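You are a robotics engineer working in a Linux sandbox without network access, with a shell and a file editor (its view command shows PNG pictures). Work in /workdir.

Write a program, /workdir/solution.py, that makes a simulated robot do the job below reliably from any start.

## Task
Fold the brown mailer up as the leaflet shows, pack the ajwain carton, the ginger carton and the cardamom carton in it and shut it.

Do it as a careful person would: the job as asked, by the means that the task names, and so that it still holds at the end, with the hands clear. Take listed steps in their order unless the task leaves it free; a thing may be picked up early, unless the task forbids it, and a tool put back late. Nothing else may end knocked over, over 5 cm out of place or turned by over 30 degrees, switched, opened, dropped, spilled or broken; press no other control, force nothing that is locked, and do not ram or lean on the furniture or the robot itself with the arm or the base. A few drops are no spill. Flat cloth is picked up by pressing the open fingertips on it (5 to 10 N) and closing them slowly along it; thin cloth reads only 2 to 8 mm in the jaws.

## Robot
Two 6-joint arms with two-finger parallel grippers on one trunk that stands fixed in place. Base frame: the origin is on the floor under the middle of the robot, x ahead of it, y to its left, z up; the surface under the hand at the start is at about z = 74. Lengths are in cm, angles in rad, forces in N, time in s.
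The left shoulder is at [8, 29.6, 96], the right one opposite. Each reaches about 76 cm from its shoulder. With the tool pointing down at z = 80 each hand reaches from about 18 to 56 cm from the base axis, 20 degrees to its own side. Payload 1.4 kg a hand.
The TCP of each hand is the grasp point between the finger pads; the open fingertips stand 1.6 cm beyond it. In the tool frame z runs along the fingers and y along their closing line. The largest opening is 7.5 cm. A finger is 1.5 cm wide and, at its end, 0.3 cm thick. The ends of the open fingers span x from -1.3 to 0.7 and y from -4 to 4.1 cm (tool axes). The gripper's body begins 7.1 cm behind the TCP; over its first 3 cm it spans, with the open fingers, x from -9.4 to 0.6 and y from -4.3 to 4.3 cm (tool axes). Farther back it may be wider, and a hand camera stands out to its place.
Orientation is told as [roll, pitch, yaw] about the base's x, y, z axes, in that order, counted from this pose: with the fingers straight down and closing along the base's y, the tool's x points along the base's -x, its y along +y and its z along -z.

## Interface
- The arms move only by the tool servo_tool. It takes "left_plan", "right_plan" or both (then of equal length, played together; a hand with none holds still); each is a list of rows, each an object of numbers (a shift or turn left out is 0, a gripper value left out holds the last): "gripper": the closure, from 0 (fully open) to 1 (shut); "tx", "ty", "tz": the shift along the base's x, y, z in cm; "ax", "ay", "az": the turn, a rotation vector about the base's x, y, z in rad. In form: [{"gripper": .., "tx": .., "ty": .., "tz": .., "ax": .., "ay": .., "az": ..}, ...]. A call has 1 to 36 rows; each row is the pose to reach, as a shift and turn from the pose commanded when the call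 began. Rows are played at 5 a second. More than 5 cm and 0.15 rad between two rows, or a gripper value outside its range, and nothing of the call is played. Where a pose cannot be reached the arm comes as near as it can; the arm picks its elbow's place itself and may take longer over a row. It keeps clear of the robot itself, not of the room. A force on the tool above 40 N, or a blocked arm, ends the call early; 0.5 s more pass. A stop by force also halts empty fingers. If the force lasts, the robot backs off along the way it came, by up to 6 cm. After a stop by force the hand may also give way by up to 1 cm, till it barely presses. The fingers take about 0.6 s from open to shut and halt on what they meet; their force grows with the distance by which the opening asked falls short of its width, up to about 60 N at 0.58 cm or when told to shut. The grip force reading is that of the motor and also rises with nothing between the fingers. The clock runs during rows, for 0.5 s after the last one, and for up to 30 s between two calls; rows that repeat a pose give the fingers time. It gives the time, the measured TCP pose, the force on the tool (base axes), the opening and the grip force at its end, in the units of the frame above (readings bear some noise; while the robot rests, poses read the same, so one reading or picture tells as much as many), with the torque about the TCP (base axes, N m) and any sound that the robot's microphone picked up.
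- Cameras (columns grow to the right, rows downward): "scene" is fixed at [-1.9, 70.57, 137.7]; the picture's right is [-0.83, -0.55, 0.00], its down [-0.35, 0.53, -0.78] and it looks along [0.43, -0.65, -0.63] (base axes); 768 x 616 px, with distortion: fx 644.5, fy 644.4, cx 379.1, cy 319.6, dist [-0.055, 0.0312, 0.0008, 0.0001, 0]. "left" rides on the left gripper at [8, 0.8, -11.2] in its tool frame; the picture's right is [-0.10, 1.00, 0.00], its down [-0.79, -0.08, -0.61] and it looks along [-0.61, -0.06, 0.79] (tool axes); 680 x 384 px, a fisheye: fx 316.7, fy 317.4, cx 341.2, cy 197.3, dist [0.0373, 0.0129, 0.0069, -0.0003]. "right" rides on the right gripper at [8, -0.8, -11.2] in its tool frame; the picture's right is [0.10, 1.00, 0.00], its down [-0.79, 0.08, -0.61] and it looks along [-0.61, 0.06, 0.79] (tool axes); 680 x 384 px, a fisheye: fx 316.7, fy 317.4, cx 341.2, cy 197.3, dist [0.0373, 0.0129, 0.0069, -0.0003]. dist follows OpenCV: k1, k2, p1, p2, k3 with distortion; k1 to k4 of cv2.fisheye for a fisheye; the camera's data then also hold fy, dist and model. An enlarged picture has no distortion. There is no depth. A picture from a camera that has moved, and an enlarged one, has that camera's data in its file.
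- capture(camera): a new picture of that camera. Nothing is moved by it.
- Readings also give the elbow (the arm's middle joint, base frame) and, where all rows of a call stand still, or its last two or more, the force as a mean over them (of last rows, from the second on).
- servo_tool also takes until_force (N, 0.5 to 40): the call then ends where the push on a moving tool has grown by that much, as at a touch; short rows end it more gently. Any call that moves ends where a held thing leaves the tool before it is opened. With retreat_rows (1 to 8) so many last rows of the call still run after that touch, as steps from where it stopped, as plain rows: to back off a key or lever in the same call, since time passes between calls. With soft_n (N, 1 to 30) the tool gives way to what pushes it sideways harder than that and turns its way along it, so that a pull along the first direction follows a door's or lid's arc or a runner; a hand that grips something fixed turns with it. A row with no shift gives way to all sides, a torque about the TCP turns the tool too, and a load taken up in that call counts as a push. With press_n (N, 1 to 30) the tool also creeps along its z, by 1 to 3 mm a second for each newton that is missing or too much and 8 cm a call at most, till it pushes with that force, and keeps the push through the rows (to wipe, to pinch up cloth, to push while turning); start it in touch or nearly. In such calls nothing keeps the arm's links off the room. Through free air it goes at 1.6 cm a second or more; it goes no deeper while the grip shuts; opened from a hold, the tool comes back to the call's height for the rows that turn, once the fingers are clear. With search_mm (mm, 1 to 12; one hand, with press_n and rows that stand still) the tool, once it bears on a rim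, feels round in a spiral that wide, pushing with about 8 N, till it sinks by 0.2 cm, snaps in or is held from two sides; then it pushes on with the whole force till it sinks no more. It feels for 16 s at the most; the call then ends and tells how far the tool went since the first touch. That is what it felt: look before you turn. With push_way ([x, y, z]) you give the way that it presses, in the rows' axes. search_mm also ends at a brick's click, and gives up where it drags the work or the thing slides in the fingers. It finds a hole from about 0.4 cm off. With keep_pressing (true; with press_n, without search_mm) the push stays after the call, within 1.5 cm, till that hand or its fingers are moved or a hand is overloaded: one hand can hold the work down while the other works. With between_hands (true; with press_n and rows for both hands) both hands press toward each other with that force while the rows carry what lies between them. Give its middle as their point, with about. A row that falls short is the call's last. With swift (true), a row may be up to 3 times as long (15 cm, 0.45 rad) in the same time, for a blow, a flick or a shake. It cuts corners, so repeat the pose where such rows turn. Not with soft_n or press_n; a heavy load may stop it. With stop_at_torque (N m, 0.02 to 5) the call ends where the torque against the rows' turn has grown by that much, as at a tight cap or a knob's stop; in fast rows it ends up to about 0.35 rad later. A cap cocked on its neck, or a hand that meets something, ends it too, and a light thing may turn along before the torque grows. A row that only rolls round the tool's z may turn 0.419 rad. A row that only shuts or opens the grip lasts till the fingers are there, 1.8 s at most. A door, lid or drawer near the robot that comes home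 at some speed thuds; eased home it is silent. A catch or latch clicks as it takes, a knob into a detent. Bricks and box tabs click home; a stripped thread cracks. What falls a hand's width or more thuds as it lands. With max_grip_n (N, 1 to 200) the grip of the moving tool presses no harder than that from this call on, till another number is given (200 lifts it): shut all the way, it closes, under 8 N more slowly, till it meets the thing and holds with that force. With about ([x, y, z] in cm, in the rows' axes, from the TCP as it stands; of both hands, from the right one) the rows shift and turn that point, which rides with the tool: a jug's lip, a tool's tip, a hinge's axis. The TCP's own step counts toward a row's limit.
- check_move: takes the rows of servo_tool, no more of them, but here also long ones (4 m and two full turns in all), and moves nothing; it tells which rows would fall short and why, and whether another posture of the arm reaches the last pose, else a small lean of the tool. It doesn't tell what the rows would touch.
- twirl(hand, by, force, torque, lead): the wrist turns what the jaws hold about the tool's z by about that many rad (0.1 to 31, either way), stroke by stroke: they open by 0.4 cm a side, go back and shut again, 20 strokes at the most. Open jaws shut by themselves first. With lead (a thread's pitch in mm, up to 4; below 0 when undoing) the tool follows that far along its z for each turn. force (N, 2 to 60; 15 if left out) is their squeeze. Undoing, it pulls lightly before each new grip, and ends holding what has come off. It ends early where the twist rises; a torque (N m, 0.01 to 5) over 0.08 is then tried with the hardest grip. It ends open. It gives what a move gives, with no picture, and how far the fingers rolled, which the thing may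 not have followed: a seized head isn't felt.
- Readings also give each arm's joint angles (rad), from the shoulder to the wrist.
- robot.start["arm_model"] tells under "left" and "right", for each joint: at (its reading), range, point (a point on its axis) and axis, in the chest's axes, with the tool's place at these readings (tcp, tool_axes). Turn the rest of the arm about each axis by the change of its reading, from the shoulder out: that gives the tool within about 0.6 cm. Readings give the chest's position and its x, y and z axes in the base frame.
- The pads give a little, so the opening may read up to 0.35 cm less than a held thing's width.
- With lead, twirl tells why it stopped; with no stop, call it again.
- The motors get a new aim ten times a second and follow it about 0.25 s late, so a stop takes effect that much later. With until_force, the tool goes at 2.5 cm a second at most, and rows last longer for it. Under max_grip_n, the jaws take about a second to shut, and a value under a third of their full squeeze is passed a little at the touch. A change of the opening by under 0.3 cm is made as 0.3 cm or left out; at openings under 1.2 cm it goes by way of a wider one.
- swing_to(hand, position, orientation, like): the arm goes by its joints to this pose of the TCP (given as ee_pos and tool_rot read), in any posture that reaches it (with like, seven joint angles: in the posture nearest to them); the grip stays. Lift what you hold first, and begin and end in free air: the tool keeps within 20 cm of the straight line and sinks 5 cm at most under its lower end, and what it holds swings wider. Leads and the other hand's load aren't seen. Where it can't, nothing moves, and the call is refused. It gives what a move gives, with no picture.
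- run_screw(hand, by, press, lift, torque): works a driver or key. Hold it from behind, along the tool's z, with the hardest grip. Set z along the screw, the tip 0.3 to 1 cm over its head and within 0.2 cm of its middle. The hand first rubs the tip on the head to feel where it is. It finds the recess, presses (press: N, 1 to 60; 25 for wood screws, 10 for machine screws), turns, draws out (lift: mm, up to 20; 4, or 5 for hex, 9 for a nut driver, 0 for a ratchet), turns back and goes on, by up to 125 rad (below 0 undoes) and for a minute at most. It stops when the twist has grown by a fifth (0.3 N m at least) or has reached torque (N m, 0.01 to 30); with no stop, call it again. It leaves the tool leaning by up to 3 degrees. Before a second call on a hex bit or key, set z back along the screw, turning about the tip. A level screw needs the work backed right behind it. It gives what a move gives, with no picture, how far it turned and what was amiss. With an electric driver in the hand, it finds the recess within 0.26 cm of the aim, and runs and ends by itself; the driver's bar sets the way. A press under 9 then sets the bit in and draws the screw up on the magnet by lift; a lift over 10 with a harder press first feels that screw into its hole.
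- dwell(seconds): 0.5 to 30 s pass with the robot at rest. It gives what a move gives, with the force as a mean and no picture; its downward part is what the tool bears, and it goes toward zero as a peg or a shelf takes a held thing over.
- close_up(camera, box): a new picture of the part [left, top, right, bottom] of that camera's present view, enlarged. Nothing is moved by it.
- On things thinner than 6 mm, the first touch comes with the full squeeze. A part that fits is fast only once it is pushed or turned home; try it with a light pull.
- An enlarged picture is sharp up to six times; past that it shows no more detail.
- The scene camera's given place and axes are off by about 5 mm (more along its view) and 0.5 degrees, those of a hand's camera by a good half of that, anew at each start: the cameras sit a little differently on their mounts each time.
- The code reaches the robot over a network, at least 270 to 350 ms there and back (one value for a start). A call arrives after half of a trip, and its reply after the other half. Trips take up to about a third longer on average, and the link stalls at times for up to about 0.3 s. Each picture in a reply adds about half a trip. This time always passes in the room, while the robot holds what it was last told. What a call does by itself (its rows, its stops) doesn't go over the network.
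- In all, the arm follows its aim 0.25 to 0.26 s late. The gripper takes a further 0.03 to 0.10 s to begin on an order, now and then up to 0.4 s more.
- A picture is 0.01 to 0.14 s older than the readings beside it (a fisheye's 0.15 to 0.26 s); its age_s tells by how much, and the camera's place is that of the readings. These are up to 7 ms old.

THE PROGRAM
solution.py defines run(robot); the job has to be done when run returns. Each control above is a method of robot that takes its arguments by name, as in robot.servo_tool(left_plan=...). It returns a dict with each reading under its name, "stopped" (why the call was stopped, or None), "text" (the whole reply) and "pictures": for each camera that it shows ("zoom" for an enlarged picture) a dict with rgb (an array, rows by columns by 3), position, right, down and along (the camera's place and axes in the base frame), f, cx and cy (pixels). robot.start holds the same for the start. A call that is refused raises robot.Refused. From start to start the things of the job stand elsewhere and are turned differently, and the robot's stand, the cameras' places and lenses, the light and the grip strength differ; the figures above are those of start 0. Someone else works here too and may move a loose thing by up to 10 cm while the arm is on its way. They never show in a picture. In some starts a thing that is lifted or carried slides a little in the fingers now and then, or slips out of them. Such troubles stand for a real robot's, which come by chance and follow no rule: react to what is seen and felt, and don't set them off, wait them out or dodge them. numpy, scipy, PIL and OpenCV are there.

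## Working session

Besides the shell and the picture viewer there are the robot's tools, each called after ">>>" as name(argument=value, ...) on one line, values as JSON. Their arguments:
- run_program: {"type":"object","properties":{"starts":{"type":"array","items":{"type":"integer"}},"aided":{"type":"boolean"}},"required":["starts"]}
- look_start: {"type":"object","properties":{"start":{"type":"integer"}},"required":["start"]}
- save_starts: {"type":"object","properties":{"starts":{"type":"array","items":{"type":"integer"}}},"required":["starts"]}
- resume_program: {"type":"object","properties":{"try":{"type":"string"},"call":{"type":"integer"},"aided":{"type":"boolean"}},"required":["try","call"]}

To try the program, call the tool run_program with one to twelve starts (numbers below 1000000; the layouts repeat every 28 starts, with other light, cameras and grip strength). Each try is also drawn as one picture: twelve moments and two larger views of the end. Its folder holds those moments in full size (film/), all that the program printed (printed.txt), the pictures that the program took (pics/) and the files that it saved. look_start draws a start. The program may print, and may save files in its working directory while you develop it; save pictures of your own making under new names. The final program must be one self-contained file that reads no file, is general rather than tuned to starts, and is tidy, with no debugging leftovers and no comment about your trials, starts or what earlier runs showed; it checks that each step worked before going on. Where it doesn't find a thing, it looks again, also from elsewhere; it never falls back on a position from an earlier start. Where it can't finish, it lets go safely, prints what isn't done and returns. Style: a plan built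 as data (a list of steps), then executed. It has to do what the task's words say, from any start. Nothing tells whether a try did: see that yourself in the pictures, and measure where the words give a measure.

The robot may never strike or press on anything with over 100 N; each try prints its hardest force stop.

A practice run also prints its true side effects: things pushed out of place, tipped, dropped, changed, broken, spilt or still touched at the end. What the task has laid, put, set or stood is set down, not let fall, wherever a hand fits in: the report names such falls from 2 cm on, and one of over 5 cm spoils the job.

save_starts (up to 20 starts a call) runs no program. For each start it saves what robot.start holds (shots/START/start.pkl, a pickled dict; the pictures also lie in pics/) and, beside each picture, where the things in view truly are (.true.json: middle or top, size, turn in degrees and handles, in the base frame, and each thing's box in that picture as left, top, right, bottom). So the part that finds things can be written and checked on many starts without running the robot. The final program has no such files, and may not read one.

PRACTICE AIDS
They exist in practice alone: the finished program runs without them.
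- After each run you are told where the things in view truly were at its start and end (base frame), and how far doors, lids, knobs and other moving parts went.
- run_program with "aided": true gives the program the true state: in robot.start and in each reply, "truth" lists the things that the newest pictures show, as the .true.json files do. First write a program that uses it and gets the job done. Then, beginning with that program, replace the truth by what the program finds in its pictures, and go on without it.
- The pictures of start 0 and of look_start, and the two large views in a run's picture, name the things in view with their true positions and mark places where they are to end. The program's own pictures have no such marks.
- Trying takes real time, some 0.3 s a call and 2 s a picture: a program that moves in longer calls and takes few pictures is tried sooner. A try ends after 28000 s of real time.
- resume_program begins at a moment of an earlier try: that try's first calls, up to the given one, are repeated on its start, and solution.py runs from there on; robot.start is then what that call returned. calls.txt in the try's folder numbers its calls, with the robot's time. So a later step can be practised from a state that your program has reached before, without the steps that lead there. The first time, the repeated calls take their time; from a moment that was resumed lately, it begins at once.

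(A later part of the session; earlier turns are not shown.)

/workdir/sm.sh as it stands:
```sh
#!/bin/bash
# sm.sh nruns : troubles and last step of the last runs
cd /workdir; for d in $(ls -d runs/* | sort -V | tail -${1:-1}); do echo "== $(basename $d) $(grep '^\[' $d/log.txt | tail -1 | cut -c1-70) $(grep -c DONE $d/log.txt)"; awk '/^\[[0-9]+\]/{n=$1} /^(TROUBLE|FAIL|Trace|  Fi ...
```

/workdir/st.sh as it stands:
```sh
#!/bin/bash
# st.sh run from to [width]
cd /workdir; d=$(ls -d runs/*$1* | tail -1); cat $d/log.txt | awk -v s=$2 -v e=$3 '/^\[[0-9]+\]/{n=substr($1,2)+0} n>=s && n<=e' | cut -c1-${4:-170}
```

>>> run_program(starts=[29,31,32,34,36,37,41,44,47,54], aided=true)

```text
start 29: the program ran to its end; ended at 1251 s after 561 calls; force stops 0; side effects: none; picture: runs/101_start29/film.png
truly, at the start (base frame, cm): brown mailer middle [42.8, 8.8, 74.1], turned 59.0 degrees; ajwain carton middle [38.8, 38.5, 74.8], turned -61.0 degrees; brown mailer inside top [42.4, 9.0, 74.3], turned 59.0 degrees; ginger carton middle [54.5, 40.0, 74.8], turned 123.0 degrees; cardamom carton middle [48.8, -18.8, 74.8], turned 157.0 degrees; brown mailer left inner wall middle [31.8, -9.6, 74.1], turned to 0.0 degrees (shut 90.0, open 0.0); brown mailer left wall top middle [33.8, -6.2, 74.1], turned to 0.0 degrees (shut 90.0, open 0.0); brown mailer left back ear middle [28.7, 3.2, 74.1], turned to 0.0 degrees (shut 90.0, open 0.0); brown mailer left outer wall middle [35.9, -2.8, 74.1], turned to -0.0 degrees (shut 90.0, open 0.0); brown mailer left lid wing middle [21.1, 8.4, 74.1], turned to 0.0 degrees (shut 90.0, open 0.0); brown mailer left front ear middle [44.5, -6.2, 74.1], turned to -0.0 degrees (shut 90.0, open 0.0); brown mailer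 right lid wing middle [32.8, 28.0, 74.1], turned to 0.0 degrees (shut 90.0, open 0.0); brown mailer back wall middle [34.8, 13.6, 74.1], turned to -0.0 degrees (shut 90.0, open 0.0); brown mailer lid middle [26.9, 18.3, 74.1], turned to -0.0 degrees (shut 90.0, open 0.0); brown mailer tuck flap middle [19.4, 22.8, 74.1], turned to -0.0 degrees (shut 90.0, open 0.0); brown mailer right back ear middle [41.0, 23.8, 74.1], turned to 0.0 degrees (shut 90.0, open 0.0)
truly, at the end (base frame, cm): brown mailer right wall top middle [39.6, -9.8, 81.4], turned to 90.9 degrees (shut 90.0, open 0.0); brown mailer left wall top middle [39.6, 9.3, 81.4], turned to 93.7 degrees (shut 90.0, open 0.0); brown mailer right outer wall middle [39.5, -10.1, 77.8], turned to 89.6 degrees (shut 90.0, open 0.0); brown mailer left front ear middle [36.5, 9.3, 77.7], turned to 89.5 degrees (shut 90.0, open 0.0); brown mailer left outer wall middle [39.6, 9.6, 77.8], turned to 89.6 degrees (shut 90.0, open 0.0); brown mailer right inner wall middle [39.6, -9.4, 77.8], turned to 88.6 degrees (shut 90.0, open 0.0); brown mailer left lid wing middle [39.8, 8.4, 78.5], turned to 90.2 degrees (shut 90.0, open 0.0); brown mailer left inner wall middle [39.6, 8.9, 77.8], turned to 85.8 degrees (shut 90.0, open 0.0); brown mailer lid middle [39.6, -0.2, 81.2], turned to 91.5 degrees (shut 90.0, open 0.0); brown mailer front wall middle [33.9, -0.2, 77.8], turned to 89.4 degrees (shut 90.0, open 0.0); brown mailer tuck flap middle [34.2, -0.2, 77.7], turned to 88.1 degrees (shut 90.0, open 0.0); brown mailer back wall middle [45.2, -0.3, 77.8], turned to 90.9 degrees (shut 90.0, open 0.0)
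truly, parts that move: brown mailer left inner wall turns from 90 (shut) to 0 (open) degrees: 0 at the start, 0 to 108 on the way, 85.8 at the end; brown mailer left wall top turns from 90 (shut) to 0 (open) degrees: 0 at the start, 0 to 98.9 on the way, 93.7 at the end; brown mailer left back ear turns from 90 (shut) to 0 (open) degrees: 0 at the start, -70.9 to 152.4 on the way, 89.5 at the end; brown mailer left outer wall turns from 90 (shut) to 0 (open) degrees: -0 at the start, -0 to 90.3 on the way, 89.6 at the end; brown mailer left lid wing turns from 90 (shut) to 0 (open) degrees: 0 at the start, -7 to 151.5 on the way, 90.2 at the end; brown mailer left front ear turns from 90 (shut) to 0 (open) degrees: -0 at the start, -33.3 to 151 on the way, 89.5 at the end; brown mailer right lid wing turns from 90 (shut) to 0 (open) degrees: 0 at the start, -4 to 149 on the way, 89.2 at the end; brown mailer back wall turns from 90 (shut) to 0 (open) degrees: -0 at the start, -0 to 159 on the way, 90.9 at the end

start 31: the program ran to its end; ended at 1188 s after 545 calls; force stops 1, the hardest at 40 N; side effects: none; picture: runs/101_start31/film.png
truly, at the start (base frame, cm): brown mailer middle [30.5, 4.5, 74.1], turned -116.0 degrees; ajwain carton middle [24.9, 31.0, 74.8], turned 170.0 degrees; brown mailer inside top [30.8, 4.3, 74.3], turned -116.0 degrees; ginger carton middle [33.1, 44.8, 74.8], turned -22.0 degrees; cardamom carton middle [32.7, -19.2, 74.8], turned 129.0 degrees; brown mailer right outer wall middle [24.5, -7.6, 74.1], turned to -0.0 degrees (shut 90.0, open 0.0); brown mailer right front ear middle [16.9, -2.2, 74.1], turned to -0.0 degrees (shut 90.0, open 0.0); brown mailer front wall middle [22.1, 8.6, 74.1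], turned to 0.0 degrees (shut 90.0, open 0.0); brown mailer right wall top middle [22.7, -11.2, 74.1], turned to 0.0 degrees (shut 90.0, open 0.0); brown mailer right back ear middle [33.3, -10.4, 74.1], turned to 0.0 degrees (shut 90.0, open 0.0); brown mailer back wall middle [38.8, 0.3, 74.1], turned to -0.0 degrees (shut 90.0, open 0.0); brown mailer left inner wall middle [40.0, 23.7, 74.1], turned to 0.0 degrees (shut 90.0, open 0.0); brown mailer left front ear middle [27.6, 19.3, 74.1], turned to -0.0 degrees (shut 90.0, open 0.0); brown mailer right inner wall middle [21.0, -14.7, 74.1], turned to 0.0 degrees (shut 90.0, open 0.0); brown mailer left wall top middle [38.2, 20.1, 74.1], turned to 0.0 degrees (shut 90.0, open 0.0); brown mailer left outer wall middle [36.4, 16.6, 74.1], turned to -0.0 degrees (shut 90.0, open 0.0)
truly, at the end (base frame, cm): brown mailer middle [40.0, 0.6, 74.1], turned -92.0 degrees; brown mailer left wall top middle [40.3, 10.1, 81.4], turned to 91.2 degrees (shut 90.0, open 0.0); brown mailer right wall top middle [39.7, -8.9, 81.4], turned to 90.5 degrees (shut 90.0, open 0.0); brown mailer left front ear middle [37.2, 10.2, 77.7], turned to 89.5 degrees (shut 90.0, open 0.0); brown mailer left outer wall middle [40.3, 10.4, 77.8], turned to 89.6 degrees (shut 90.0, open 0.0); brown mailer left inner wall middle [40.3, 9.7, 77.8], turned to 88.2 degrees (shut 90.0, open 0.0); brown mailer left lid wing middle [40.5, 9.3, 78.5], turned to 90.8 degrees (shut 90.0, open 0.0); brown mailer right outer wall middle [39.7, -9.2, 77.8], turned to 89.6 degrees (shut 90.0, open 0.0); brown mailer right inner wall middle [39.7, -8.5, 77.9], turned to 88.9 degrees (shut 90.0, open 0.0); brown mailer lid middle [40.0, 0.6, 81.2], turned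 to 91.5 degrees (shut 90.0, open 0.0); brown mailer front wall middle [34.3, 0.8, 77.8], turned to 89.4 degrees (shut 90.0, open 0.0); brown mailer back wall middle [45.6, 0.4, 77.8], turned to 90.9 degrees (shut 90.0, open 0.0)
truly, parts that move: brown mailer right outer wall turns from 90 (shut) to 0 (open) degrees: -0 at the start, -0 to 90.4 on the way, 89.6 at the end; brown mailer right front ear turns from 90 (shut) to 0 (open) degrees: -0 at the start, -51.4 to 157.1 on the way, 89.5 at the end; brown mailer front wall turns from 90 (shut) to 0 (open) degrees: 0 at the start, 0 to 153.2 on the way, 89.4 at the end; brown mailer right wall top turns from 90 (shut) to 0 (open) degrees: 0 at the start, 0 to 99.4 on the way, 90.5 at the end; brown mailer right back ear turns from 90 (shut) to 0 (open) degrees: 0 at the start, -69.3 to 156.3 on the way, 89.5 at the end; brown mailer back wall turns from 90 (shut) to 0 (open) degrees: -0 at the start, -0 to 158.5 on the way, 90.9 at the end; brown mailer left inner wall turns from 90 (shut) to 0 (open) degrees: 0 at the start, 0 to 110.1 on the way, 88.2 at the end; brown mailer left front ear turns from 90 (shut) to 0 (open) degrees: -0 at the start, -51.4 to 153.3 on the way, 89.5 at the end

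start 32: the program ran to its end; ended at 1340 s after 636 calls; force stops 0; side effects: none; picture: runs/101_start32/film.png
truly, at the start (base frame, cm): brown mailer middle [45.7, 2.5, 74.1], turned -133.0 degrees; ajwain carton middle [41.1, 31.4, 74.8], turned 73.0 degrees; brown mailer inside top [45.9, 2.2, 74.3], turned -133.0 degrees; ginger carton middle [66.1, 34.0, 74.8], turned -157.0 degrees; cardamom carton middle [33.1, -29.0, 74.8], turned 112.0 degrees; brown mailer right wall top middle [33.7, -10.3, 74.1], turned to 0.0 degrees (shut 90.0, open 0.0); brown mailer right inner wall middle [31.1, -13.2, 74.1], turned to 0.0 degrees (shut 90.0, open 0.0); brown mailer right outer wall middle [36.5, -7.4, 74.1], turned to -0.0 degrees (shut 90.0, open 0.0); brown mailer right front ear middle [30.8, 0.0, 74.1], turned to -0.0 degrees (shut 90.0, open 0.0); brown mailer right back ear middle [44.2, -12.5, 74.1], turned to 0.0 degrees (shut 90.0, open 0.0); brown mailer front wall middle [38.9, 8.8, 74.1], turned to 0.0 degrees (shut 90.0, open 0.0); brown mailer right lid wing middle [51.3, -18.4, 74.1], turned to 0.0 degrees (shut 90.0, open 0.0); brown mailer back wall middle [52.5, -3.8, 74.1], turned to -0.0 degrees (shut 90.0, open 0.0); brown mailer lid middle [59.2, -10.1, 74.1], turned to -0.0 degrees (shut 90.0, open 0.0); brown mailer left front ear middle [47.1, 17.6, 74.1], turned to -0.0 degrees (shut 90.0, open 0.0); brown mailer left outer wall middle [54.9, 12.4, 74.1], turned to -0.0 degrees (shut 90.0, open 0.0)
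truly, at the end (base frame, cm): brown mailer left wall top middle [42.1, 10.2, 81.4], turned to 93.0 degrees (shut 90.0, open 0.0); brown mailer left outer wall middle [42.1, 10.6, 77.8], turned to 89.6 degrees (shut 90.0, open 0.0); brown mailer right wall top middle [43.4, -8.8, 81.4], turned to 90.6 degrees (shut 90.0, open 0.0); brown mailer left inner wall middle [42.1, 9.8, 77.8], turned to 86.4 degrees (shut 90.0, open 0.0); brown mailer left lid wing middle [42.3, 9.4, 78.5], turned to 91.4 degrees (shut 90.0, open 0.0); brown mailer right front ear middle [40.2, -9.0, 77.7], turned to 89.5 degrees (shut 90.0, open 0.0); brown mailer right outer wall middle [43.4, -9.1, 77.8], turned to 89.6 degrees (shut 90.0, open 0.0); brown mailer right inner wall middle [43.3, -8.4, 77.9], turned to 88.9 degrees (shut 90.0, open 0.0); brown mailer right lid wing middle [43.5, -7.9, 78.5], turned to 90.3 degrees (shut 90.0, open 0.0); brown mailer lid middle [42.8, 0.7, 81.2], turned to 91.4 degrees (shut 90.0, open 0.0); brown mailer front wall middle [37.0, 0.3, 77.8], turned to 89.3 degrees (shut 90.0, open 0.0); brown mailer tuck flap middle [37.3, 0.4, 77.7], turned to 88.2 degrees (shut 90.0, open 0.0); brown mailer back wall middle [48.3, 1.1, 77.8], turned to 91.0 degrees (shut 90.0, open 0.0)
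truly, parts that move: brown mailer right wall top turns from 90 (shut) to 0 (open) degrees: 0 at the start, 0 to 99.5 on the way, 90.6 at the end; brown mailer right inner wall turns from 90 (shut) to 0 (open) degrees: 0 at the start, 0 to 110.1 on the way, 88.9 at the end; brown mailer right outer wall turns from 90 (shut) to 0 (open) degrees: -0 at the start, -0 to 90.3 on the way, 89.6 at the end; brown mailer right front ear turns from 90 (shut) to 0 (open) degrees: -0 at the start, -53.9 to 157.1 on the way, 89.5 at the end; brown mailer right back ear turns from 90 (shut) to 0 (open) degrees: 0 at the start, -74.7 to 154.1 on the way, 89.5 at the end; brown mailer front wall turns from 90 (shut) to 0 (open) degrees: 0 at the start, 0 to 153.8 on the way, 89.3 at the end; brown mailer right lid wing turns from 90 (shut) to 0 (open) degrees: 0 at the start, 0 to 151.7 on the way, 90.3 at the end; brown mailer back wall turns from 90 (shut) to 0 (open) degrees: -0 at the start, -0 to 160.2 on the way, 91 at the end

start 34: the program ran to its end; ended at 925 s after 444 calls; force stops 0; side effects: none; picture: runs/101_start34/film.png
truly, at the start (base frame, cm): brown mailer middle [27.5, -6.8, 74.1], turned -103.0 degrees; ajwain carton middle [28.9, 32.4, 74.8], turned -86.0 degrees; brown mailer inside top [27.9, -6.9, 74.3], turned -103.0 degrees; ginger carton middle [57.2, 11.3, 74.8], turned -139.0 degrees; cardamom carton middle [25.6, -42.3, 74.8], turned -148.0 degrees; brown mailer left wall top middle [31.3, 10.3, 74.1], turned to 0.0 degrees (shut 90.0, open 0.0); brown mailer right back ear middle [33.8, -20.5, 74.1], turned to 0.0 degrees (shut 90.0, open 0.0); brown mailer left outer wall middle [30.5, 6.4, 74.1], turned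 to -0.0 degrees (shut 90.0, open 0.0); brown mailer left inner wall middle [32.2, 14.1, 74.1], turned to 0.0 degrees (shut 90.0, open 0.0); brown mailer right lid wing middle [43.0, -22.0, 74.1], turned to 0.0 degrees (shut 90.0, open 0.0); brown mailer back wall middle [36.6, -8.8, 74.1], turned to -0.0 degrees (shut 90.0, open 0.0); brown mailer left back ear middle [39.1, 2.9, 74.1], turned to 0.0 degrees (shut 90.0, open 0.0); brown mailer right outer wall middle [24.6, -20.0, 74.1], turned to -0.0 degrees (shut 90.0, open 0.0); brown mailer left front ear middle [21.2, 6.9, 74.1], turned to -0.0 degrees (shut 90.0, open 0.0); brown mailer lid middle [45.5, -10.8, 74.1], turned to -0.0 degrees (shut 90.0, open 0.0); brown mailer right wall top middle [23.7, -23.9, 74.1], turned to 0.0 degrees (shut 90.0, open 0.0)
truly, at the end (base frame, cm): brown mailer middle [41.6, 0.1, 74.1], turned -90.0 degrees; ajwain carton middle [39.6, 46.2, 74.8], turned 0.0 degrees; brown mailer inside top [42.0, 0.1, 74.3], turned -90.0 degrees; ginger carton middle [53.1, 46.1, 74.8], turned -180.0 degrees; cardamom carton middle [38.3, -45.5, 74.8], turned -180.0 degrees; brown mailer right lid wing middle [50.7, -11.3, 86.4], turned to -0.1 degrees (shut 90.0, open 0.0); brown mailer left lid wing middle [50.8, 11.5, 86.4], turned to 0.0 degrees (shut 90.0, open 0.0); brown mailer left inner wall middle [41.7, 21.4, 75.0], turned to -1.5 degrees (shut 90.0, open 0.0); brown mailer right inner wall middle [41.5, -21.3, 74.2], turned to -0.0 degrees (shut 90.0, open 0.0); brown mailer right wall top middle [41.6, -17.4, 74.2], turned to -0.1 degrees (shut 90.0, open 0.0); brown mailer left wall top middle [41.7, 17.6, 74.2], turned to 12.5 degrees (shut 90.0, open 0.0); brown mailer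 right back ear middle [45.6, -9.3, 78.2], turned to 91.2 degrees (shut 90.0, open 0.0); brown mailer left front ear middle [35.6, 12.1, 77.7], turned to 11.2 degrees (shut 90.0, open 0.0); brown mailer right front ear middle [37.4, -9.4, 78.2], turned to 88.7 degrees (shut 90.0, open 0.0); brown mailer left back ear middle [45.7, 9.6, 78.2], turned to 89.6 degrees (shut 90.0, open 0.0); brown mailer right outer wall middle [41.6, -13.4, 74.2], turned to 0.2 degrees (shut 90.0, open 0.0)
truly, parts that move: brown mailer left wall top turns from 90 (shut) to 0 (open) degrees: 0 at the start, 0 to 15.5 on the way, 12.5 at the end; brown mailer right back ear turns from 90 (shut) to 0 (open) degrees: 0 at the start, -34.6 to 157.1 on the way, 91.2 at the end; brown mailer left outer wall turns from 90 (shut) to 0 (open) degrees: -0 at the start, -0 to 2.8 on the way, -0 at the end; brown mailer left inner wall turns from 90 (shut) to 0 (open) degrees: 0 at the start, -1.7 to 3.5 on the way, -1.5 at the end; brown mailer right lid wing turns from 90 (shut) to 0 (open) degrees: 0 at the start, -0.1 to 0.1 on the way, -0.1 at the end; brown mailer back wall turns from 90 (shut) to 0 (open) degrees: -0 at the start, -0 to 148.8 on the way, 75.8 at the end; brown mailer left back ear turns from 90 (shut) to 0 (open) degrees: 0 at the start, -34.6 to 154.4 on the way, 89.6 at the end; brown mailer right outer wall turns from 90 (shut) to 0 (open) degrees: -0 at the start, -0 to 0.6 on the way, 0.2 at the end

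start 36: the program ran to its end; ended at 1428 s after 647 calls; force stops 1, the hardest at 40 N; side effects: none; picture: runs/101_start36/film.png
truly, at the start (base frame, cm): brown mailer middle [43.4, 8.6, 74.1], turned -155.0 degrees; ajwain carton middle [39.2, 32.3, 74.8], turned -172.0 degrees; brown mailer inside top [43.5, 8.2, 74.3], turned -155.0 degrees; ginger carton middle [27.1, 25.6, 74.8], turned -125.0 degrees; cardamom carton middle [46.1, -36.9, 74.8], turned -54.0 degrees; brown mailer front wall middle [39.5, 17.0, 74.1], turned to 0.0 degrees (shut 90.0, open 0.0); brown mailer right front ear middle [28.6, 11.9, 74.1], turned to -0.0 degrees (shut 90.0, open 0.0); brown mailer right inner wall middle [23.9, -0.3, 74.1], turned to 0.0 degrees (shut 90.0, open 0.0); brown mailer right wall top middle [27.5, 1.3, 74.1], turned to 0.0 degrees (shut 90.0, open 0.0); brown mailer right outer wall middle [31.1, 3.0, 74.1], turned to -0.0 degrees (shut 90.0, open 0.0); brown mailer right back ear middle [36.3, -4.8, 74.1], turned to 0.0 degrees (shut 90.0, open 0.0); brown mailer left front ear middle [50.5, 21.9, 74.1], turned to -0.0 degrees (shut 90.0, open 0.0); brown mailer right lid wing middle [40.7, -12.9, 74.1], turned to 0.0 degrees (shut 90.0, open 0.0); brown mailer left outer wall middle [55.6, 14.2, 74.1], turned to -0.0 degrees (shut 90.0, open 0.0); brown mailer back wall middle [47.3, 0.1, 74.1], turned to -0.0 degrees (shut 90.0, open 0.0); brown mailer left wall top middle [59.3, 15.9, 74.1], turned to 0.0 degrees (shut 90.0, open 0.0)
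truly, at the end (base frame, cm): brown mailer middle [43.4, 2.7, 74.1], turned -92.0 degrees; cardamom carton middle [43.7, 2.4, 75.1], turned -2.0 degrees; brown mailer left wall top middle [43.7, 12.2, 81.4], turned to 93.8 degrees (shut 90.0, open 0.0); brown mailer left lid wing middle [43.5, 11.5, 79.7], turned to 89.3 degrees (shut 90.0, open 0.0); brown mailer left outer wall middle [43.7, 12.6, 77.8], turned to 89.6 degrees (shut 90.0, open 0.0); brown mailer left inner wall middle [43.7, 11.9, 77.8], turned to 85.6 degrees (shut 90.0, open 0.0); brown mailer lid middle [43.7, 2.7, 82.4], turned to 80.4 degrees (shut 90.0, open 0.0); brown mailer tuck flap middle [38.2, 2.9, 80.0], turned to 97.9 degrees (shut 90.0, open 0.0); brown mailer front wall middle [37.8, 2.9, 77.8], turned to 90.2 degrees (shut 90.0, open 0.0); brown mailer right wall top middle [43.2, -6.8, 81.5], turned to 90.1 degrees (shut 90.0, open 0.0); brown mailer right lid wing middle [43.0, -6.0, 79.7], turned to 89.1 degrees (shut 90.0, open 0.0); brown mailer right outer wall middle [43.1, -7.1, 77.8], turned to 89.6 degrees (shut 90.0, open 0.0)
truly, parts that move: brown mailer front wall turns from 90 (shut) to 0 (open) degrees: 0 at the start, 0 to 148.6 on the way, 90.2 at the end; brown mailer right front ear turns from 90 (shut) to 0 (open) degrees: -0 at the start, -33.9 to 157.2 on the way, 89.5 at the end; brown mailer right inner wall turns from 90 (shut) to 0 (open) degrees: 0 at the start, 0 to 110.8 on the way, 89.4 at the end; brown mailer right wall top turns from 90 (shut) to 0 (open) degrees: 0 at the start, 0 to 99.5 on the way, 90.1 at the end; brown mailer right outer wall turns from 90 (shut) to 0 (open) degrees: -0 at the start, -0 to 90.3 on the way, 89.6 at the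 end; brown mailer right back ear turns from 90 (shut) to 0 (open) degrees: 0 at the start, -69.3 to 154.5 on the way, 89.5 at the end; brown mailer left front ear turns from 90 (shut) to 0 (open) degrees: -0 at the start, -33.9 to 153.9 on the way, 89.5 at the end; brown mailer right lid wing turns from 90 (shut) to 0 (open) degrees: 0 at the start, 0 to 149.6 on the way, 89.1 at the end

start 37: the program ran to its end; ended at 1200 s after 552 calls; force stops 0; side effects: none; picture: runs/101_start37/film.png
truly, at the start (base frame, cm): brown mailer middle [47.6, 14.9, 74.1], turned -170.0 degrees; ajwain carton middle [34.2, 37.9, 74.8], turned -82.0 degrees; brown mailer inside top [47.7, 14.5, 74.3], turned -170.0 degrees; ginger carton middle [52.1, 39.7, 74.8], turned 172.0 degrees; cardamom carton middle [52.1, -26.5, 74.8], turned 143.0 degrees; brown mailer right back ear middle [37.3, 3.9, 74.1], turned to 0.0 degrees (shut 90.0, open 0.0); brown mailer right inner wall middle [26.5, 11.3, 74.1], turned to 0.0 degrees (shut 90.0, open 0.0); brown mailer right lid wing middle [39.5, -5.1, 74.1], turned to 0.0 degrees (shut 90.0, open 0.0); brown mailer right front ear middle [34.2, 21.9, 74.1], turned to -0.0 degrees (shut 90.0, open 0.0); brown mailer right wall top middle [30.4, 12.0, 74.1], turned to 0.0 degrees (shut 90.0, open 0.0); brown mailer right outer wall middle [34.3, 12.6, 74.1], turned to -0.0 degrees (shut 90.0, open 0.0); brown mailer front wall middle [46.0, 24.1, 74.1], turned to 0.0 degrees (shut 90.0, open 0.0); brown mailer back wall middle [49.2, 5.7, 74.1], turned to -0.0 degrees (shut 90.0, open 0.0); brown mailer lid middle [50.7, -3.3, 74.1], turned to -0.0 degrees (shut 90.0, open 0.0); brown mailer tuck flap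 middle [52.2, -11.9, 74.1], turned to -0.0 degrees (shut 90.0, open 0.0); brown mailer left front ear middle [57.9, 26.0, 74.1], turned to -0.0 degrees (shut 90.0, open 0.0)
truly, at the end (base frame, cm): brown mailer middle [40.4, -0.6, 74.1], turned -91.0 degrees; brown mailer right wall top middle [40.2, -10.1, 81.4], turned to 90.7 degrees (shut 90.0, open 0.0); brown mailer left wall top middle [40.6, 9.0, 81.4], turned to 91.5 degrees (shut 90.0, open 0.0); brown mailer right outer wall middle [40.2, -10.4, 77.8], turned to 89.6 degrees (shut 90.0, open 0.0); brown mailer right inner wall middle [40.2, -9.7, 77.8], turned to 88.7 degrees (shut 90.0, open 0.0); brown mailer left outer wall middle [40.6, 9.3, 77.8], turned to 89.6 degrees (shut 90.0, open 0.0); brown mailer left inner wall middle [40.6, 8.6, 77.8], turned to 88.0 degrees (shut 90.0, open 0.0); brown mailer left lid wing middle [40.8, 8.1, 78.5], turned to 89.9 degrees (shut 90.0, open 0.0); brown mailer lid middle [40.5, -0.6, 81.2], turned to 91.4 degrees (shut 90.0, open 0.0); brown mailer front wall middle [34.7, -0.4, 77.8], turned to 89.4 degrees (shut 90.0, open 0.0); brown mailer back wall middle [46.0, -0.7, 77.8], turned to 91.0 degrees (shut 90.0, open 0.0)
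truly, parts that move: brown mailer right back ear turns from 90 (shut) to 0 (open) degrees: 0 at the start, -63.9 to 152.9 on the way, 89.5 at the end; brown mailer right inner wall turns from 90 (shut) to 0 (open) degrees: 0 at the start, 0 to 110.7 on the way, 88.7 at the end; brown mailer right lid wing turns from 90 (shut) to 0 (open) degrees: 0 at the start, 0 to 149.8 on the way, 89.3 at the end; brown mailer right front ear turns from 90 (shut) to 0 (open) degrees: -0 at the start, -27.9 to 158.9 on the way, 89.5 at the end; brown mailer right wall top turns from 90 (shut) to 0 (open) degrees: 0 at the start, 0 to 99.5 on the way, 90.7 at the end; brown mailer right outer wall turns from 90 (shut) to 0 (open) degrees: -0 at the start, -0 to 90.3 on the way, 89.6 at the end; brown mailer front wall turns from 90 (shut) to 0 (open) degrees: 0 at the start, 0 to 147.3 on the way, 89.4 at the end; brown mailer back wall turns from 90 (shut) to 0 (open) degrees: -0 at the start, -0 to 156.8 on the way, 91 at the end

start 41: the program ran to its end; ended at 1407 s after 668 calls; force stops 5, the hardest at 129 N; side effects: none; picture: runs/101_start41/film.png
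truly, at the start (base frame, cm): brown mailer middle [36.2, 8.0, 74.1], turned 134.0 degrees; ajwain carton middle [34.5, 38.3, 74.8], turned -171.0 degrees; brown mailer inside top [36.0, 7.7, 74.3], turned 134.0 degrees; ginger carton middle [49.6, 32.3, 74.8], turned -144.0 degrees; cardamom carton middle [47.7, -33.5, 74.8], turned 0.0 degrees; brown mailer back wall middle [29.6, 1.5, 74.1], turned to -0.0 degrees (shut 90.0, open 0.0); brown mailer lid middle [23.1, -4.9, 74.1], turned to -0.0 degrees (shut 90.0, open 0.0); brown mailer left lid wing middle [31.1, -13.0, 74.1], turned to 0.0 degrees (shut 90.0, open 0.0); brown mailer left back ear middle [38.1, -7.0, 74.1], turned to 0.0 degrees (shut 90.0, open 0.0); brown mailer tuck flap middle [16.8, -11.0, 74.1], turned to -0.0 degrees (shut 90.0, open 0.0); brown mailer right lid wing middle [15.1, 3.3, 74.1], turned to 0.0 degrees (shut 90.0, open 0.0); brown mailer right front ear middle [34.4, 23.0, 74.1], turned to -0.0 degrees (shut 90.0, open 0.0); brown mailer right back ear middle [21.3, 10.2, 74.1], turned to -0.0 degrees (shut 90.0, open 0.0); brown mailer right wall top middle [24.0, 20.5, 74.1], turned to 0.0 degrees (shut 90.0, open 0.0); brown mailer right outer wall middle [26.8, 17.7, 74.1], turned to -0.0 degrees (shut 90.0, open 0.0); brown mailer right inner wall middle [21.3, 23.3, 74.1], turned to 0.0 degrees (shut 90.0, open 0.0)
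truly, at the end (base frame, cm): brown mailer middle [41.3, 0.4, 74.1], turned -87.0 degrees; brown mailer left wall top middle [40.8, 9.9, 81.5], turned to 89.7 degrees (shut 90.0, open 0.0); brown mailer right wall top middle [41.7, -9.1, 81.4], turned to 91.0 degrees (shut 90.0, open 0.0); brown mailer left outer wall middle [40.8, 10.3, 77.8], turned to 89.6 degrees (shut 90.0, open 0.0); brown mailer left inner wall middle [40.9, 9.6, 77.9], turned to 89.7 degrees (shut 90.0, open 0.0); brown mailer left lid wing middle [41.1, 9.1, 78.5], turned to 90.9 degrees (shut 90.0, open 0.0); brown mailer right front ear middle [38.5, -9.2, 77.7], turned to 89.5 degrees (shut 90.0, open 0.0); brown mailer right outer wall middle [41.7, -9.4, 77.8], turned to 89.6 degrees (shut 90.0, open 0.0); brown mailer right lid wing middle [41.8, -8.3, 78.5], turned to 89.2 degrees (shut 90.0, open 0.0); brown mailer right inner wall middle [41.7, -8.7, 77.8], turned to 88.4 degrees (shut 90.0, open 0.0); brown mailer lid middle [41.3, 0.4, 81.2], turned to 91.5 degrees (shut 90.0, open 0.0); brown mailer front wall middle [35.6, 0.2, 77.8], turned to 89.4 degrees (shut 90.0, open 0.0); brown mailer tuck flap middle [35.9, 0.2, 77.7], turned to 88.2 degrees (shut 90.0, open 0.0); brown mailer back wall middle [46.8, 0.7, 77.8], turned to 90.9 degrees (shut 90.0, open 0.0)
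truly, parts that move: brown mailer back wall turns from 90 (shut) to 0 (open) degrees: -0 at the start, -0 to 156.6 on the way, 90.9 at the end; brown mailer lid turns from 90 (shut) to 0 (open) degrees: -0 at the start, -30 to 91.5 on the way, 91.5 at the end; brown mailer left lid wing turns from 90 (shut) to 0 (open) degrees: 0 at the start, -3.1 to 152.5 on the way, 90.9 at the end; brown mailer left back ear turns from 90 (shut) to 0 (open) degrees: 0 at the start, -63.4 to 154.8 on the way, 89.5 at the end; brown mailer tuck flap turns from 90 (shut) to 0 (open) degrees: -0 at the start, -0 to 128.1 on the way, 88.2 at the end; brown mailer right lid wing turns from 90 (shut) to 0 (open) degrees: 0 at the start, 0 to 149.7 on the way, 89.2 at the end; brown mailer right front ear turns from 90 (shut) to 0 (open) degrees: -0 at the start, -37.7 to 152 on the way, 89.5 at the end; brown mailer right back ear turns from 90 (shut) to 0 (open) degrees: -0 at the start, -63.4 to 157.8 on the way, 89.5 at the end

start 44: the program ran to its end; ended at 1183 s after 536 calls; force stops 0; side effects: none; picture: runs/101_start44/film.png
truly, at the start (base frame, cm): brown mailer middle [46.5, -9.3, 74.1], turned 46.0 degrees; ajwain carton middle [36.8, 27.3, 74.8], turned -123.0 degrees; brown mailer inside top [46.2, -9.0, 74.3], turned 46.0 degrees; ginger carton middle [55.0, 27.6, 74.8], turned 41.0 degrees; cardamom carton middle [42.1, -45.9, 74.8], turned -150.0 degrees; brown mailer left back ear middle [31.5, -11.7, 74.1], turned to 0.0 degrees (shut 90.0, open 0.0); brown mailer tuck flap middle [26.8, 9.5, 74.1], turned to -0.0 degrees (shut 90.0, open 0.0); brown mailer left lid wing middle [25.3, -4.8, 74.1], turned to 0.0 degrees (shut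 90.0, open 0.0); brown mailer left outer wall middle [37.1, -19.0, 74.1], turned to -0.0 degrees (shut 90.0, open 0.0); brown mailer lid middle [33.1, 3.5, 74.1], turned to -0.0 degrees (shut 90.0, open 0.0); brown mailer right lid wing middle [41.0, 11.7, 74.1], turned to 0.0 degrees (shut 90.0, open 0.0); brown mailer left wall top middle [34.4, -21.9, 74.1], turned to 0.0 degrees (shut 90.0, open 0.0); brown mailer left inner wall middle [31.7, -24.8, 74.1], turned to 0.0 degrees (shut 90.0, open 0.0); brown mailer back wall middle [39.7, -2.8, 74.1], turned to -0.0 degrees (shut 90.0, open 0.0); brown mailer left front ear middle [44.8, -24.3, 74.1], turned to -0.0 degrees (shut 90.0, open 0.0); brown mailer right back ear middle [48.1, 5.7, 74.1], turned to 0.0 degrees (shut 90.0, open 0.0)
truly, at the end (base frame, cm): brown mailer middle [39.0, -0.5, 74.1], turned -91.0 degrees; brown mailer right wall top middle [38.8, -10.0, 81.4], turned to 91.3 degrees (shut 90.0, open 0.0); brown mailer left wall top middle [39.2, 9.0, 81.4], turned to 91.6 degrees (shut 90.0, open 0.0); brown mailer left front ear middle [36.0, 9.1, 77.7], turned to 89.5 degrees (shut 90.0, open 0.0); brown mailer right outer wall middle [38.8, -10.3, 77.8], turned to 89.6 degrees (shut 90.0, open 0.0); brown mailer right front ear middle [35.6, -9.9, 77.7], turned to 89.5 degrees (shut 90.0, open 0.0); brown mailer left outer wall middle [39.2, 9.4, 77.8], turned to 89.6 degrees (shut 90.0, open 0.0); brown mailer right inner wall middle [38.8, -9.6, 77.8], turned to 88.2 degrees (shut 90.0, open 0.0); brown mailer right lid wing middle [39.0, -9.2, 78.5], turned to 90.5 degrees (shut 90.0, open 0.0); brown mailer left inner wall middle [39.2, 8.6, 77.8], turned to 87.9 degrees (shut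 90.0, open 0.0); brown mailer left lid wing middle [39.4, 8.2, 78.5], turned to 90.8 degrees (shut 90.0, open 0.0); brown mailer lid middle [39.0, -0.5, 81.2], turned to 91.4 degrees (shut 90.0, open 0.0); brown mailer front wall middle [33.3, -0.4, 77.8], turned to 89.3 degrees (shut 90.0, open 0.0); brown mailer tuck flap middle [33.6, -0.4, 77.7], turned to 88.2 degrees (shut 90.0, open 0.0); brown mailer back wall middle [44.6, -0.6, 77.8], turned to 91.0 degrees (shut 90.0, open 0.0)
truly, parts that move: brown mailer left back ear turns from 90 (shut) to 0 (open) degrees: 0 at the start, -66.2 to 153 on the way, 89.5 at the end; brown mailer tuck flap turns from 90 (shut) to 0 (open) degrees: -0 at the start, -0 to 124.6 on the way, 88.2 at the end; brown mailer left lid wing turns from 90 (shut) to 0 (open) degrees: 0 at the start, -2.4 to 152.5 on the way, 90.8 at the end; brown mailer left outer wall turns from 90 (shut) to 0 (open) degrees: -0 at the start, -0 to 90.3 on the way, 89.6 at the end; brown mailer lid turns from 90 (shut) to 0 (open) degrees: -0 at the start, -32.2 to 91.4 on the way, 91.4 at the end; brown mailer right lid wing turns from 90 (shut) to 0 (open) degrees: 0 at the start, -3.3 to 152 on the way, 90.5 at the end; brown mailer left wall top turns from 90 (shut) to 0 (open) degrees: 0 at the start, 0 to 99.4 on the way, 91.6 at the end; brown mailer left inner wall turns from 90 (shut) to 0 (open) degrees: 0 at the start, 0 to 110.2 on the way, 87.9 at the end

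start 47: the program ran to its end; ended at 1159 s after 541 calls; force stops 0; side effects: none; picture: runs/101_start47/film.png
truly, at the start (base frame, cm): brown mailer middle [42.3, 3.1, 74.1], turned -17.0 degrees; ajwain carton middle [39.1, 41.8, 74.8], turned 155.0 degrees; brown mailer inside top [42.4, 3.5, 74.3], turned -17.0 degrees; ginger carton middle [58.1, 36.8, 74.8], turned 127.0 degrees; cardamom carton middle [41.8, -30.4, 74.8], turned -180.0 degrees; brown mailer left lid wing middle [36.9, 24.1, 74.1], turned to 0.0 degrees (shut 90.0, open 0.0); brown mailer left back ear middle [33.5, 15.4, 74.1], turned to 0.0 degrees (shut 90.0, open 0.0); brown mailer lid middle [47.8, 20.7, 74.1], turned to -0.0 degrees (shut 90.0, open 0.0); brown mailer tuck flap middle [50.4, 29.1, 74.1], turned to -0.0 degrees (shut 90.0, open 0.0); brown mailer back wall middle [45.1, 12.0, 74.1], turned to -0.0 degrees (shut 90.0, open 0.0); brown mailer left wall top middle [25.6, 8.3, 74.1], turned to 0.0 degrees (shut 90.0, open 0.0); brown mailer left outer wall middle [29.4, 7.2, 74.1], turned to -0.0 degrees (shut 90.0, open 0.0); brown mailer left inner wall middle [21.8, 9.5, 74.1], turned to 0.0 degrees (shut 90.0, open 0.0); brown mailer right lid wing middle [58.7, 17.2, 74.1], turned to 0.0 degrees (shut 90.0, open 0.0); brown mailer left front ear middle [28.1, -2.0, 74.1], turned to -0.0 degrees (shut 90.0, open 0.0); brown mailer right back ear middle [56.5, 8.3, 74.1], turned to 0.0 degrees (shut 90.0, open 0.0)
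truly, at the end (base frame, cm): ajwain carton middle [39.7, -5.7, 75.1], turned -177.0 degrees; brown mailer left wall top middle [39.3, 9.7, 81.4], turned to 90.5 degrees (shut 90.0, open 0.0); brown mailer right wall top middle [39.4, -9.4, 81.4], turned to 90.4 degrees (shut 90.0, open 0.0); brown mailer left outer wall middle [39.3, 10.0, 77.8], turned to 89.6 degrees (shut 90.0, open 0.0); brown mailer left front ear middle [36.1, 9.6, 77.7], turned to 89.5 degrees (shut 90.0, open 0.0); brown mailer right front ear middle [36.2, -9.4, 77.7], turned to 89.5 degrees (shut 90.0, open 0.0); brown mailer left lid wing middle [39.5, 8.9, 78.5], turned to 89.2 degrees (shut 90.0, open 0.0); brown mailer left inner wall middle [39.3, 9.3, 77.9], turned to 89.0 degrees (shut 90.0, open 0.0); brown mailer right outer wall middle [39.4, -9.7, 77.8], turned to 89.6 degrees (shut 90.0, open 0.0); brown mailer right lid wing middle [39.6, -8.6, 78.5], turned to 89.4 degrees (shut 90.0, open 0.0); brown mailer right inner wall middle [39.4, -9.0, 77.9], turned to 89.1 degrees (shut 90.0, open 0.0); brown mailer lid middle [39.4, 0.1, 81.2], turned to 91.3 degrees (shut 90.0, open 0.0); brown mailer front wall middle [33.7, 0.1, 77.8], turned to 89.4 degrees (shut 90.0, open 0.0); brown mailer tuck flap middle [34.0, 0.1, 77.7], turned to 88.3 degrees (shut 90.0, open 0.0); brown mailer back wall middle [44.9, 0.2, 77.8], turned to 91.0 degrees (shut 90.0, open 0.0)
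truly, parts that move: brown mailer left lid wing turns from 90 (shut) to 0 (open) degrees: 0 at the start, -2.7 to 150.6 on the way, 89.2 at the end; brown mailer left back ear turns from 90 (shut) to 0 (open) degrees: 0 at the start, -68.4 to 151.9 on the way, 89.5 at the end; brown mailer lid turns from 90 (shut) to 0 (open) degrees: -0 at the start, -30.5 to 91.4 on the way, 91.3 at the end; brown mailer tuck flap turns from 90 (shut) to 0 (open) degrees: -0 at the start, -0 to 136.4 on the way, 88.3 at the end; brown mailer back wall turns from 90 (shut) to 0 (open) degrees: -0 at the start, -0 to 158.3 on the way, 91 at the end; brown mailer left wall top turns from 90 (shut) to 0 (open) degrees: 0 at the start, 0 to 99.2 on the way, 90.5 at the end; brown mailer left outer wall turns from 90 (shut) to 0 (open) degrees: -0 at the start, -0 to 90.3 on the way, 89.6 at the end; brown mailer left inner wall turns from 90 (shut) to 0 (open) degrees: 0 at the start, 0 to 110.9 on the way, 89 at the end

start 54: the program ran to its end; ended at 1310 s after 589 calls; force stops 1, the hardest at 40 N; side effects: none; picture: runs/101_start54/film.png
truly, at the start (base frame, cm): brown mailer middle [44.1, 14.1, 74.1], turned 97.0 degrees; ajwain carton middle [31.3, 44.7, 74.8], turned -176.0 degrees; brown mailer inside top [43.7, 14.0, 74.3], turned 97.0 degrees; ginger carton middle [50.0, 44.2, 74.8], turned 136.0 degrees; cardamom carton middle [45.5, -28.2, 74.8], turned -74.0 degrees; brown mailer left lid wing middle [27.3, 0.4, 74.1], turned to 0.0 degrees (shut 90.0, open 0.0); brown mailer right back ear middle [33.5, 24.8, 74.1], turned to -0.0 degrees (shut 90.0, open 0.0); brown mailer left back ear middle [36.6, 1.0, 74.1], turned to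 0.0 degrees (shut 90.0, open 0.0); brown mailer right wall top middle [41.9, 31.4, 74.1], turned to 0.0 degrees (shut 90.0, open 0.0); brown mailer lid middle [25.8, 11.7, 74.1], turned to -0.0 degrees (shut 90.0, open 0.0); brown mailer right inner wall middle [41.4, 35.3, 74.1], turned to 0.0 degrees (shut 90.0, open 0.0); brown mailer right outer wall middle [42.4, 27.5, 74.1], turned to -0.0 degrees (shut 90.0, open 0.0); brown mailer right lid wing middle [24.4, 23.1, 74.1], turned to 0.0 degrees (shut 90.0, open 0.0); brown mailer back wall middle [34.9, 12.9, 74.1], turned to -0.0 degrees (shut 90.0, open 0.0); brown mailer tuck flap middle [17.1, 10.6, 74.1], turned to -0.0 degrees (shut 90.0, open 0.0); brown mailer left outer wall middle [45.8, 0.7, 74.1], turned to -0.0 degrees (shut 90.0, open 0.0)
truly, at the end (base frame, cm): brown mailer left wall top middle [39.8, 9.9, 81.4], turned to 92.3 degrees (shut 90.0, open 0.0); brown mailer right wall top middle [40.1, -9.1, 81.5], turned to 90.1 degrees (shut 90.0, open 0.0); brown mailer left outer wall middle [39.8, 10.3, 77.8], turned to 89.6 degrees (shut 90.0, open 0.0); brown mailer left front ear middle [36.6, 9.9, 77.7], turned to 89.5 degrees (shut 90.0, open 0.0); brown mailer left inner wall middle [39.8, 9.6, 77.8], turned to 87.2 degrees (shut 90.0, open 0.0); brown mailer left lid wing middle [40.0, 9.1, 78.5], turned to 91.6 degrees (shut 90.0, open 0.0); brown mailer right outer wall middle [40.1, -9.4, 77.8], turned to 89.6 degrees (shut 90.0, open 0.0); brown mailer right inner wall middle [40.1, -8.7, 77.9], turned to 89.3 degrees (shut 90.0, open 0.0); brown mailer lid middle [40.0, 0.4, 81.2], turned to 91.2 degrees (shut 90.0, open 0.0); brown mailer front wall middle [34.2, 0.3, 77.8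], turned to 89.4 degrees (shut 90.0, open 0.0); brown mailer tuck flap middle [34.5, 0.3, 77.7], turned to 88.5 degrees (shut 90.0, open 0.0); brown mailer back wall middle [45.5, 0.5, 77.8], turned to 91.0 degrees (shut 90.0, open 0.0)
truly, parts that move: brown mailer left lid wing turns from 90 (shut) to 0 (open) degrees: 0 at the start, -5.2 to 153.5 on the way, 91.6 at the end; brown mailer right back ear turns from 90 (shut) to 0 (open) degrees: -0 at the start, -66 to 155.6 on the way, 89.5 at the end; brown mailer left back ear turns from 90 (shut) to 0 (open) degrees: 0 at the start, -66 to 153.2 on the way, 89.5 at the end; brown mailer right wall top turns from 90 (shut) to 0 (open) degrees: 0 at the start, 0 to 99.4 on the way, 90.1 at the end; brown mailer lid turns from 90 (shut) to 0 (open) degrees: -0 at the start, -32.5 to 91.4 on the way, 91.2 at the end; brown mailer right inner wall turns from 90 (shut) to 0 (open) degrees: 0 at the start, 0 to 107.3 on the way, 89.3 at the end; brown mailer right outer wall turns from 90 (shut) to 0 (open) degrees: -0 at the start, -0 to 90.3 on the way, 89.6 at the end; brown mailer right lid wing turns from 90 (shut) to 0 (open) degrees: 0 at the start, -0.1 to 151.5 on the way, 90.3 at the end
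```

```bash
cd /workdir && ./sm.sh 10; grep -c STOP runs/101_*/log.txt | tr '\n' ' '
```

```text
== 101_start29 [26] shut the lid call 529 t=1180 1
== 101_start31 [26] shut the lid call 513 t=1120 1
== 101_start32 [26] shut the lid call 549 t=1161 1
  [2] TROUBLE the jaws missed the ginger carton
  [26] TROUBLE the lid does not go all the way down
  [26] TROUBLE the lid does not go all the way down
  [26] TROUBLE the lid does not go all the way down
== 101_start34 [14] lift the edge of the left side call 337 t=699 0
  [1] TROUBLE a move ended early: stopped in row 5 (left hand): the held thing left the tool; the commanded pose is now the measur
  [14] TROUBLE the left outer stands at 2 degrees
  [14] TROUBLE the left outer stands at 2 degrees
  [14] TROUBLE the left outer stands at 2 degrees
  [14] TROUBLE the left outer stands at 4 degrees
  [14] FAIL Trouble('the left outer stands at 4 degrees')
== 101_start36 [26] shut the lid call 563 t=1249 0
  [1] TROUBLE the jaws missed the ajwain carton
  [26] TROUBLE the lid does not go all the way down
  [26] TROUBLE the lid does not go all the way down
  [26] TROUBLE the lid does not go all the way down
  [26] TROUBLE the jaws missed the front wall
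  [26] FAIL Trouble('the jaws missed the front wall')
== 101_start37 [26] shut the lid call 519 t=1129 1
== 101_start41 [26] shut the lid call 638 t=1341 1
  [8] TROUBLE the front stands at 117 degrees
  [8] TROUBLE a move ended early: stopped in row 5 (right hand): the force on the tool passed its limit at 40 N (the readings are 
  [20] TROUBLE a move ended early: stopped in row 5 (left hand): the held thing left the tool; the commanded pose is now the measu
== 101_start44 [26] shut the lid call 506 t=1117 1
== 101_start47 [26] shut the lid call 507 t=1088 1
== 101_start54 [26] shut the lid call 553 t=1232 1
  [5] TROUBLE the front stands at 6 degrees
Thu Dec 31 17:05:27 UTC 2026
runs/101_start29/log.txt:0 runs/101_start31/log.txt:1 runs/101_start32/log.txt:0 runs/101_start34/log.txt:1 runs/101_start36/log.txt:3 runs/101_start37/log.txt:0 runs/101_start41/log.txt:6 runs/101_start44/log.txt:0 runs/101_start47/log.txt:1 runs/101_start54/log.txt:2 
```

```bash
cd /workdir; ./st.sh 101_start41 7 9 170 | grep -v TEXT | cut -c1-190; grep -h STOP runs/101_start{31,36,54,47}/log.txt | cut -c1-110
```

```text
[7] raise the back wall call 188 t=309
  holding left 25
  under |r 2.1,29.4,0.5 P-0,-3,-2
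  short 9.8 push 12 felt 21 F11.6 B143.2
  short 8.3 push 14 felt 19 F11.6 B144.9
  short 6.8 push 16 felt 20 F11.6 B146.6
  short 5.3 push 19 felt 23 F11.6 B148.0
  short 2.4 push 22 felt 21 F11.6 B151.5
  short -1.0 push 22 felt 20 F11.6 B156.2
  short -0.8 push 20 felt 15 F11.6 B156.6
  short -0.7 push 17 felt 15 F11.6 B156.6
  short -0.2 push 15 felt 12 F11.6 B156.6
  held M0.1,-0.4 y0 B=157 Lid=-30 Tk=16 lbe=-63 lw=-3 rbe=-63 |l -1.9,-0.9,0.5 P0,1,-24 |r 1.8,0.2,3.1 P1,-6,-14
  look10 40.1,7.2,195 leak0.3 err 0.1,-0.1,-0.5 B:87/92 lbe:-27/-35
  end M0.1,-0.1 y0 B=92 Lid=-13 Tk=11 lbe=-35 lw=-1 rbe=-35
[8] raise the front wall call 214 t=372
STOP stopped in row 25 (right hand): the force on the tool passed its limit at 129 N (the readings are from after the stop); the comman
  holding right 24
  under M0.1,0.8 y-1 B=79 Lid=-14 lbe=-31 rbe=-30 |l 2.9,-11.6,0.4 P0,0,-0 |r -1.1,3.4,0.6 e1.9,0.8,0.2 P-1,-1,-25
  short 1.9 push 12 felt 14 F141.6 B79.2
  short -0.1 push 12 felt 12 F144.2 B79.2
  short -0.4 push 12 felt 12 F144.7 B79.2
  short -0.3 push 12 felt 11 F144.8 B79.2
  short -0.6 push 12 felt 10 F145.1 B79.2
  short -0.6 push 10 felt 9 F145.1 B79.2
  short -0.2 push 7 felt 7 F145.0 B79.2
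  short -0.3 push 7 felt 6 F144.9 B79.2
  short 0.1 push 7 felt 7 F144.6 B79.2
  held F=145 lfe=-23 rfe=-23 |l 3.0,-0.7,3.4 P-0,5,-7
  look11 40.9,6.5,194 leak0.2 err 0.4,0,-0.8 F:117/86 lfe:-23/-11 rfe:-22/-11
TROUBLE the front stands at 117 degrees
  fail M0.4,-0.2 y1 F=86 lfe=-11 rfe=-11
  look12 40.8,6.5,194 leak0.1 err 0.4,-0.1,-0.9 F:116/86 lfe:-23/-11 rfe:-21/-11
STOP stopped in row 25 (right hand): the force on the tool passed its limit at 58 N (the readings are from after the stop); the command
STOP stopped in row 1 (right hand): the force on the tool passed its limit at 40 N (the readings are from after the stop); the commande
STOP stopped in row 5 (right hand): the force on the tool passed its limit at 40 N (the readings are from after the stop); the commande
TROUBLE a move ended early: stopped in row 5 (right hand): the force on the tool passed its limit at 40 N (the readings are from after the stop); the commanded pose is no
  fail M0.8,0.5 y1 B=77 lbe=-26 rbe=-25 |l 3.1,-15.6,7.9 P0,0,0 |r -0.4,3.8,0.5 e0.6,0.3,-0.9 P-0,0,3
  look13 40.5,5.8,195 leak0.1 err 0.4,0,-0.6 F:115/86 lfe:-23/-11 rfe:-21/-11
STOP stopped in row 25 (right hand): the force on the tool passed its limit at 40 N (the readings are from after the stop); the command
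  holding right 24
  short 1.7 push 12 felt 14 F146.8 B77.3
  short 0.7 push 12 felt 14 F148.0 B77.3
  short -0.6 push 13 felt 15 F149.1 B77.3
  short -0.8 push 10 felt 10 F149.5 B77.3
  short -0.1 push 8 felt 7 F149.4 B77.3
  short 0.0 push 8 felt 8 F149.2 B77.3
  short -0.1 push 8 felt 7 F149.4 B77.3
  short -0.1 push 8 felt 6 F149.3 B77.3
  short -0.1 push 8 felt 6 F149.3 B77.3
  held M0.4,0 y1 F=149 lfe=-38 rfe=-38 |l 2.8,-0.4,3.6 P1,3,-7 |r -2.9,2.3,0.5 P0,0,-22
  look14 40.5,5.6,194 leak0.2 err 0.4,-0.2,-0.7
  end M0.3,-0.2 y1 F=89 lfe=-20 rfe=-20
[9] turn the box to face the robot call 290 t=533
  squeezed 0.26 M0.4,-0.1 y-0 rbe=-28 |r 4.0,-5.8,4.9 P-0,0,-0
  look15 40.4,-0.3,269 leak0.3 err 0.2,-0.2,-0.7
  end M-0.2,-0.2 y1 B=80 lbe=-31
STOP stopped in row 2 (left hand): the force on the tool passed its limit at 40 N (the readings are from after
STOP stopped in row 6 (right hand): the force on the tool passed its limit at 40 N (the readings are from afte
STOP stopped in row 8 (right hand): the held thing left the tool; the commanded pose is now the measured one
STOP stopped in row 4 (right hand): the arm was blocked (hand on something outside); the commanded pose is now
STOP stopped in row 1 (left hand): the force on the tool passed its limit at 40 N (the readings are from after
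STOP stopped in row 9 (right hand): the held thing left the tool; the commanded pose is now the measured one
STOP stopped in row 7 (right hand): the held thing left the tool; the commanded pose is now the measured one
```

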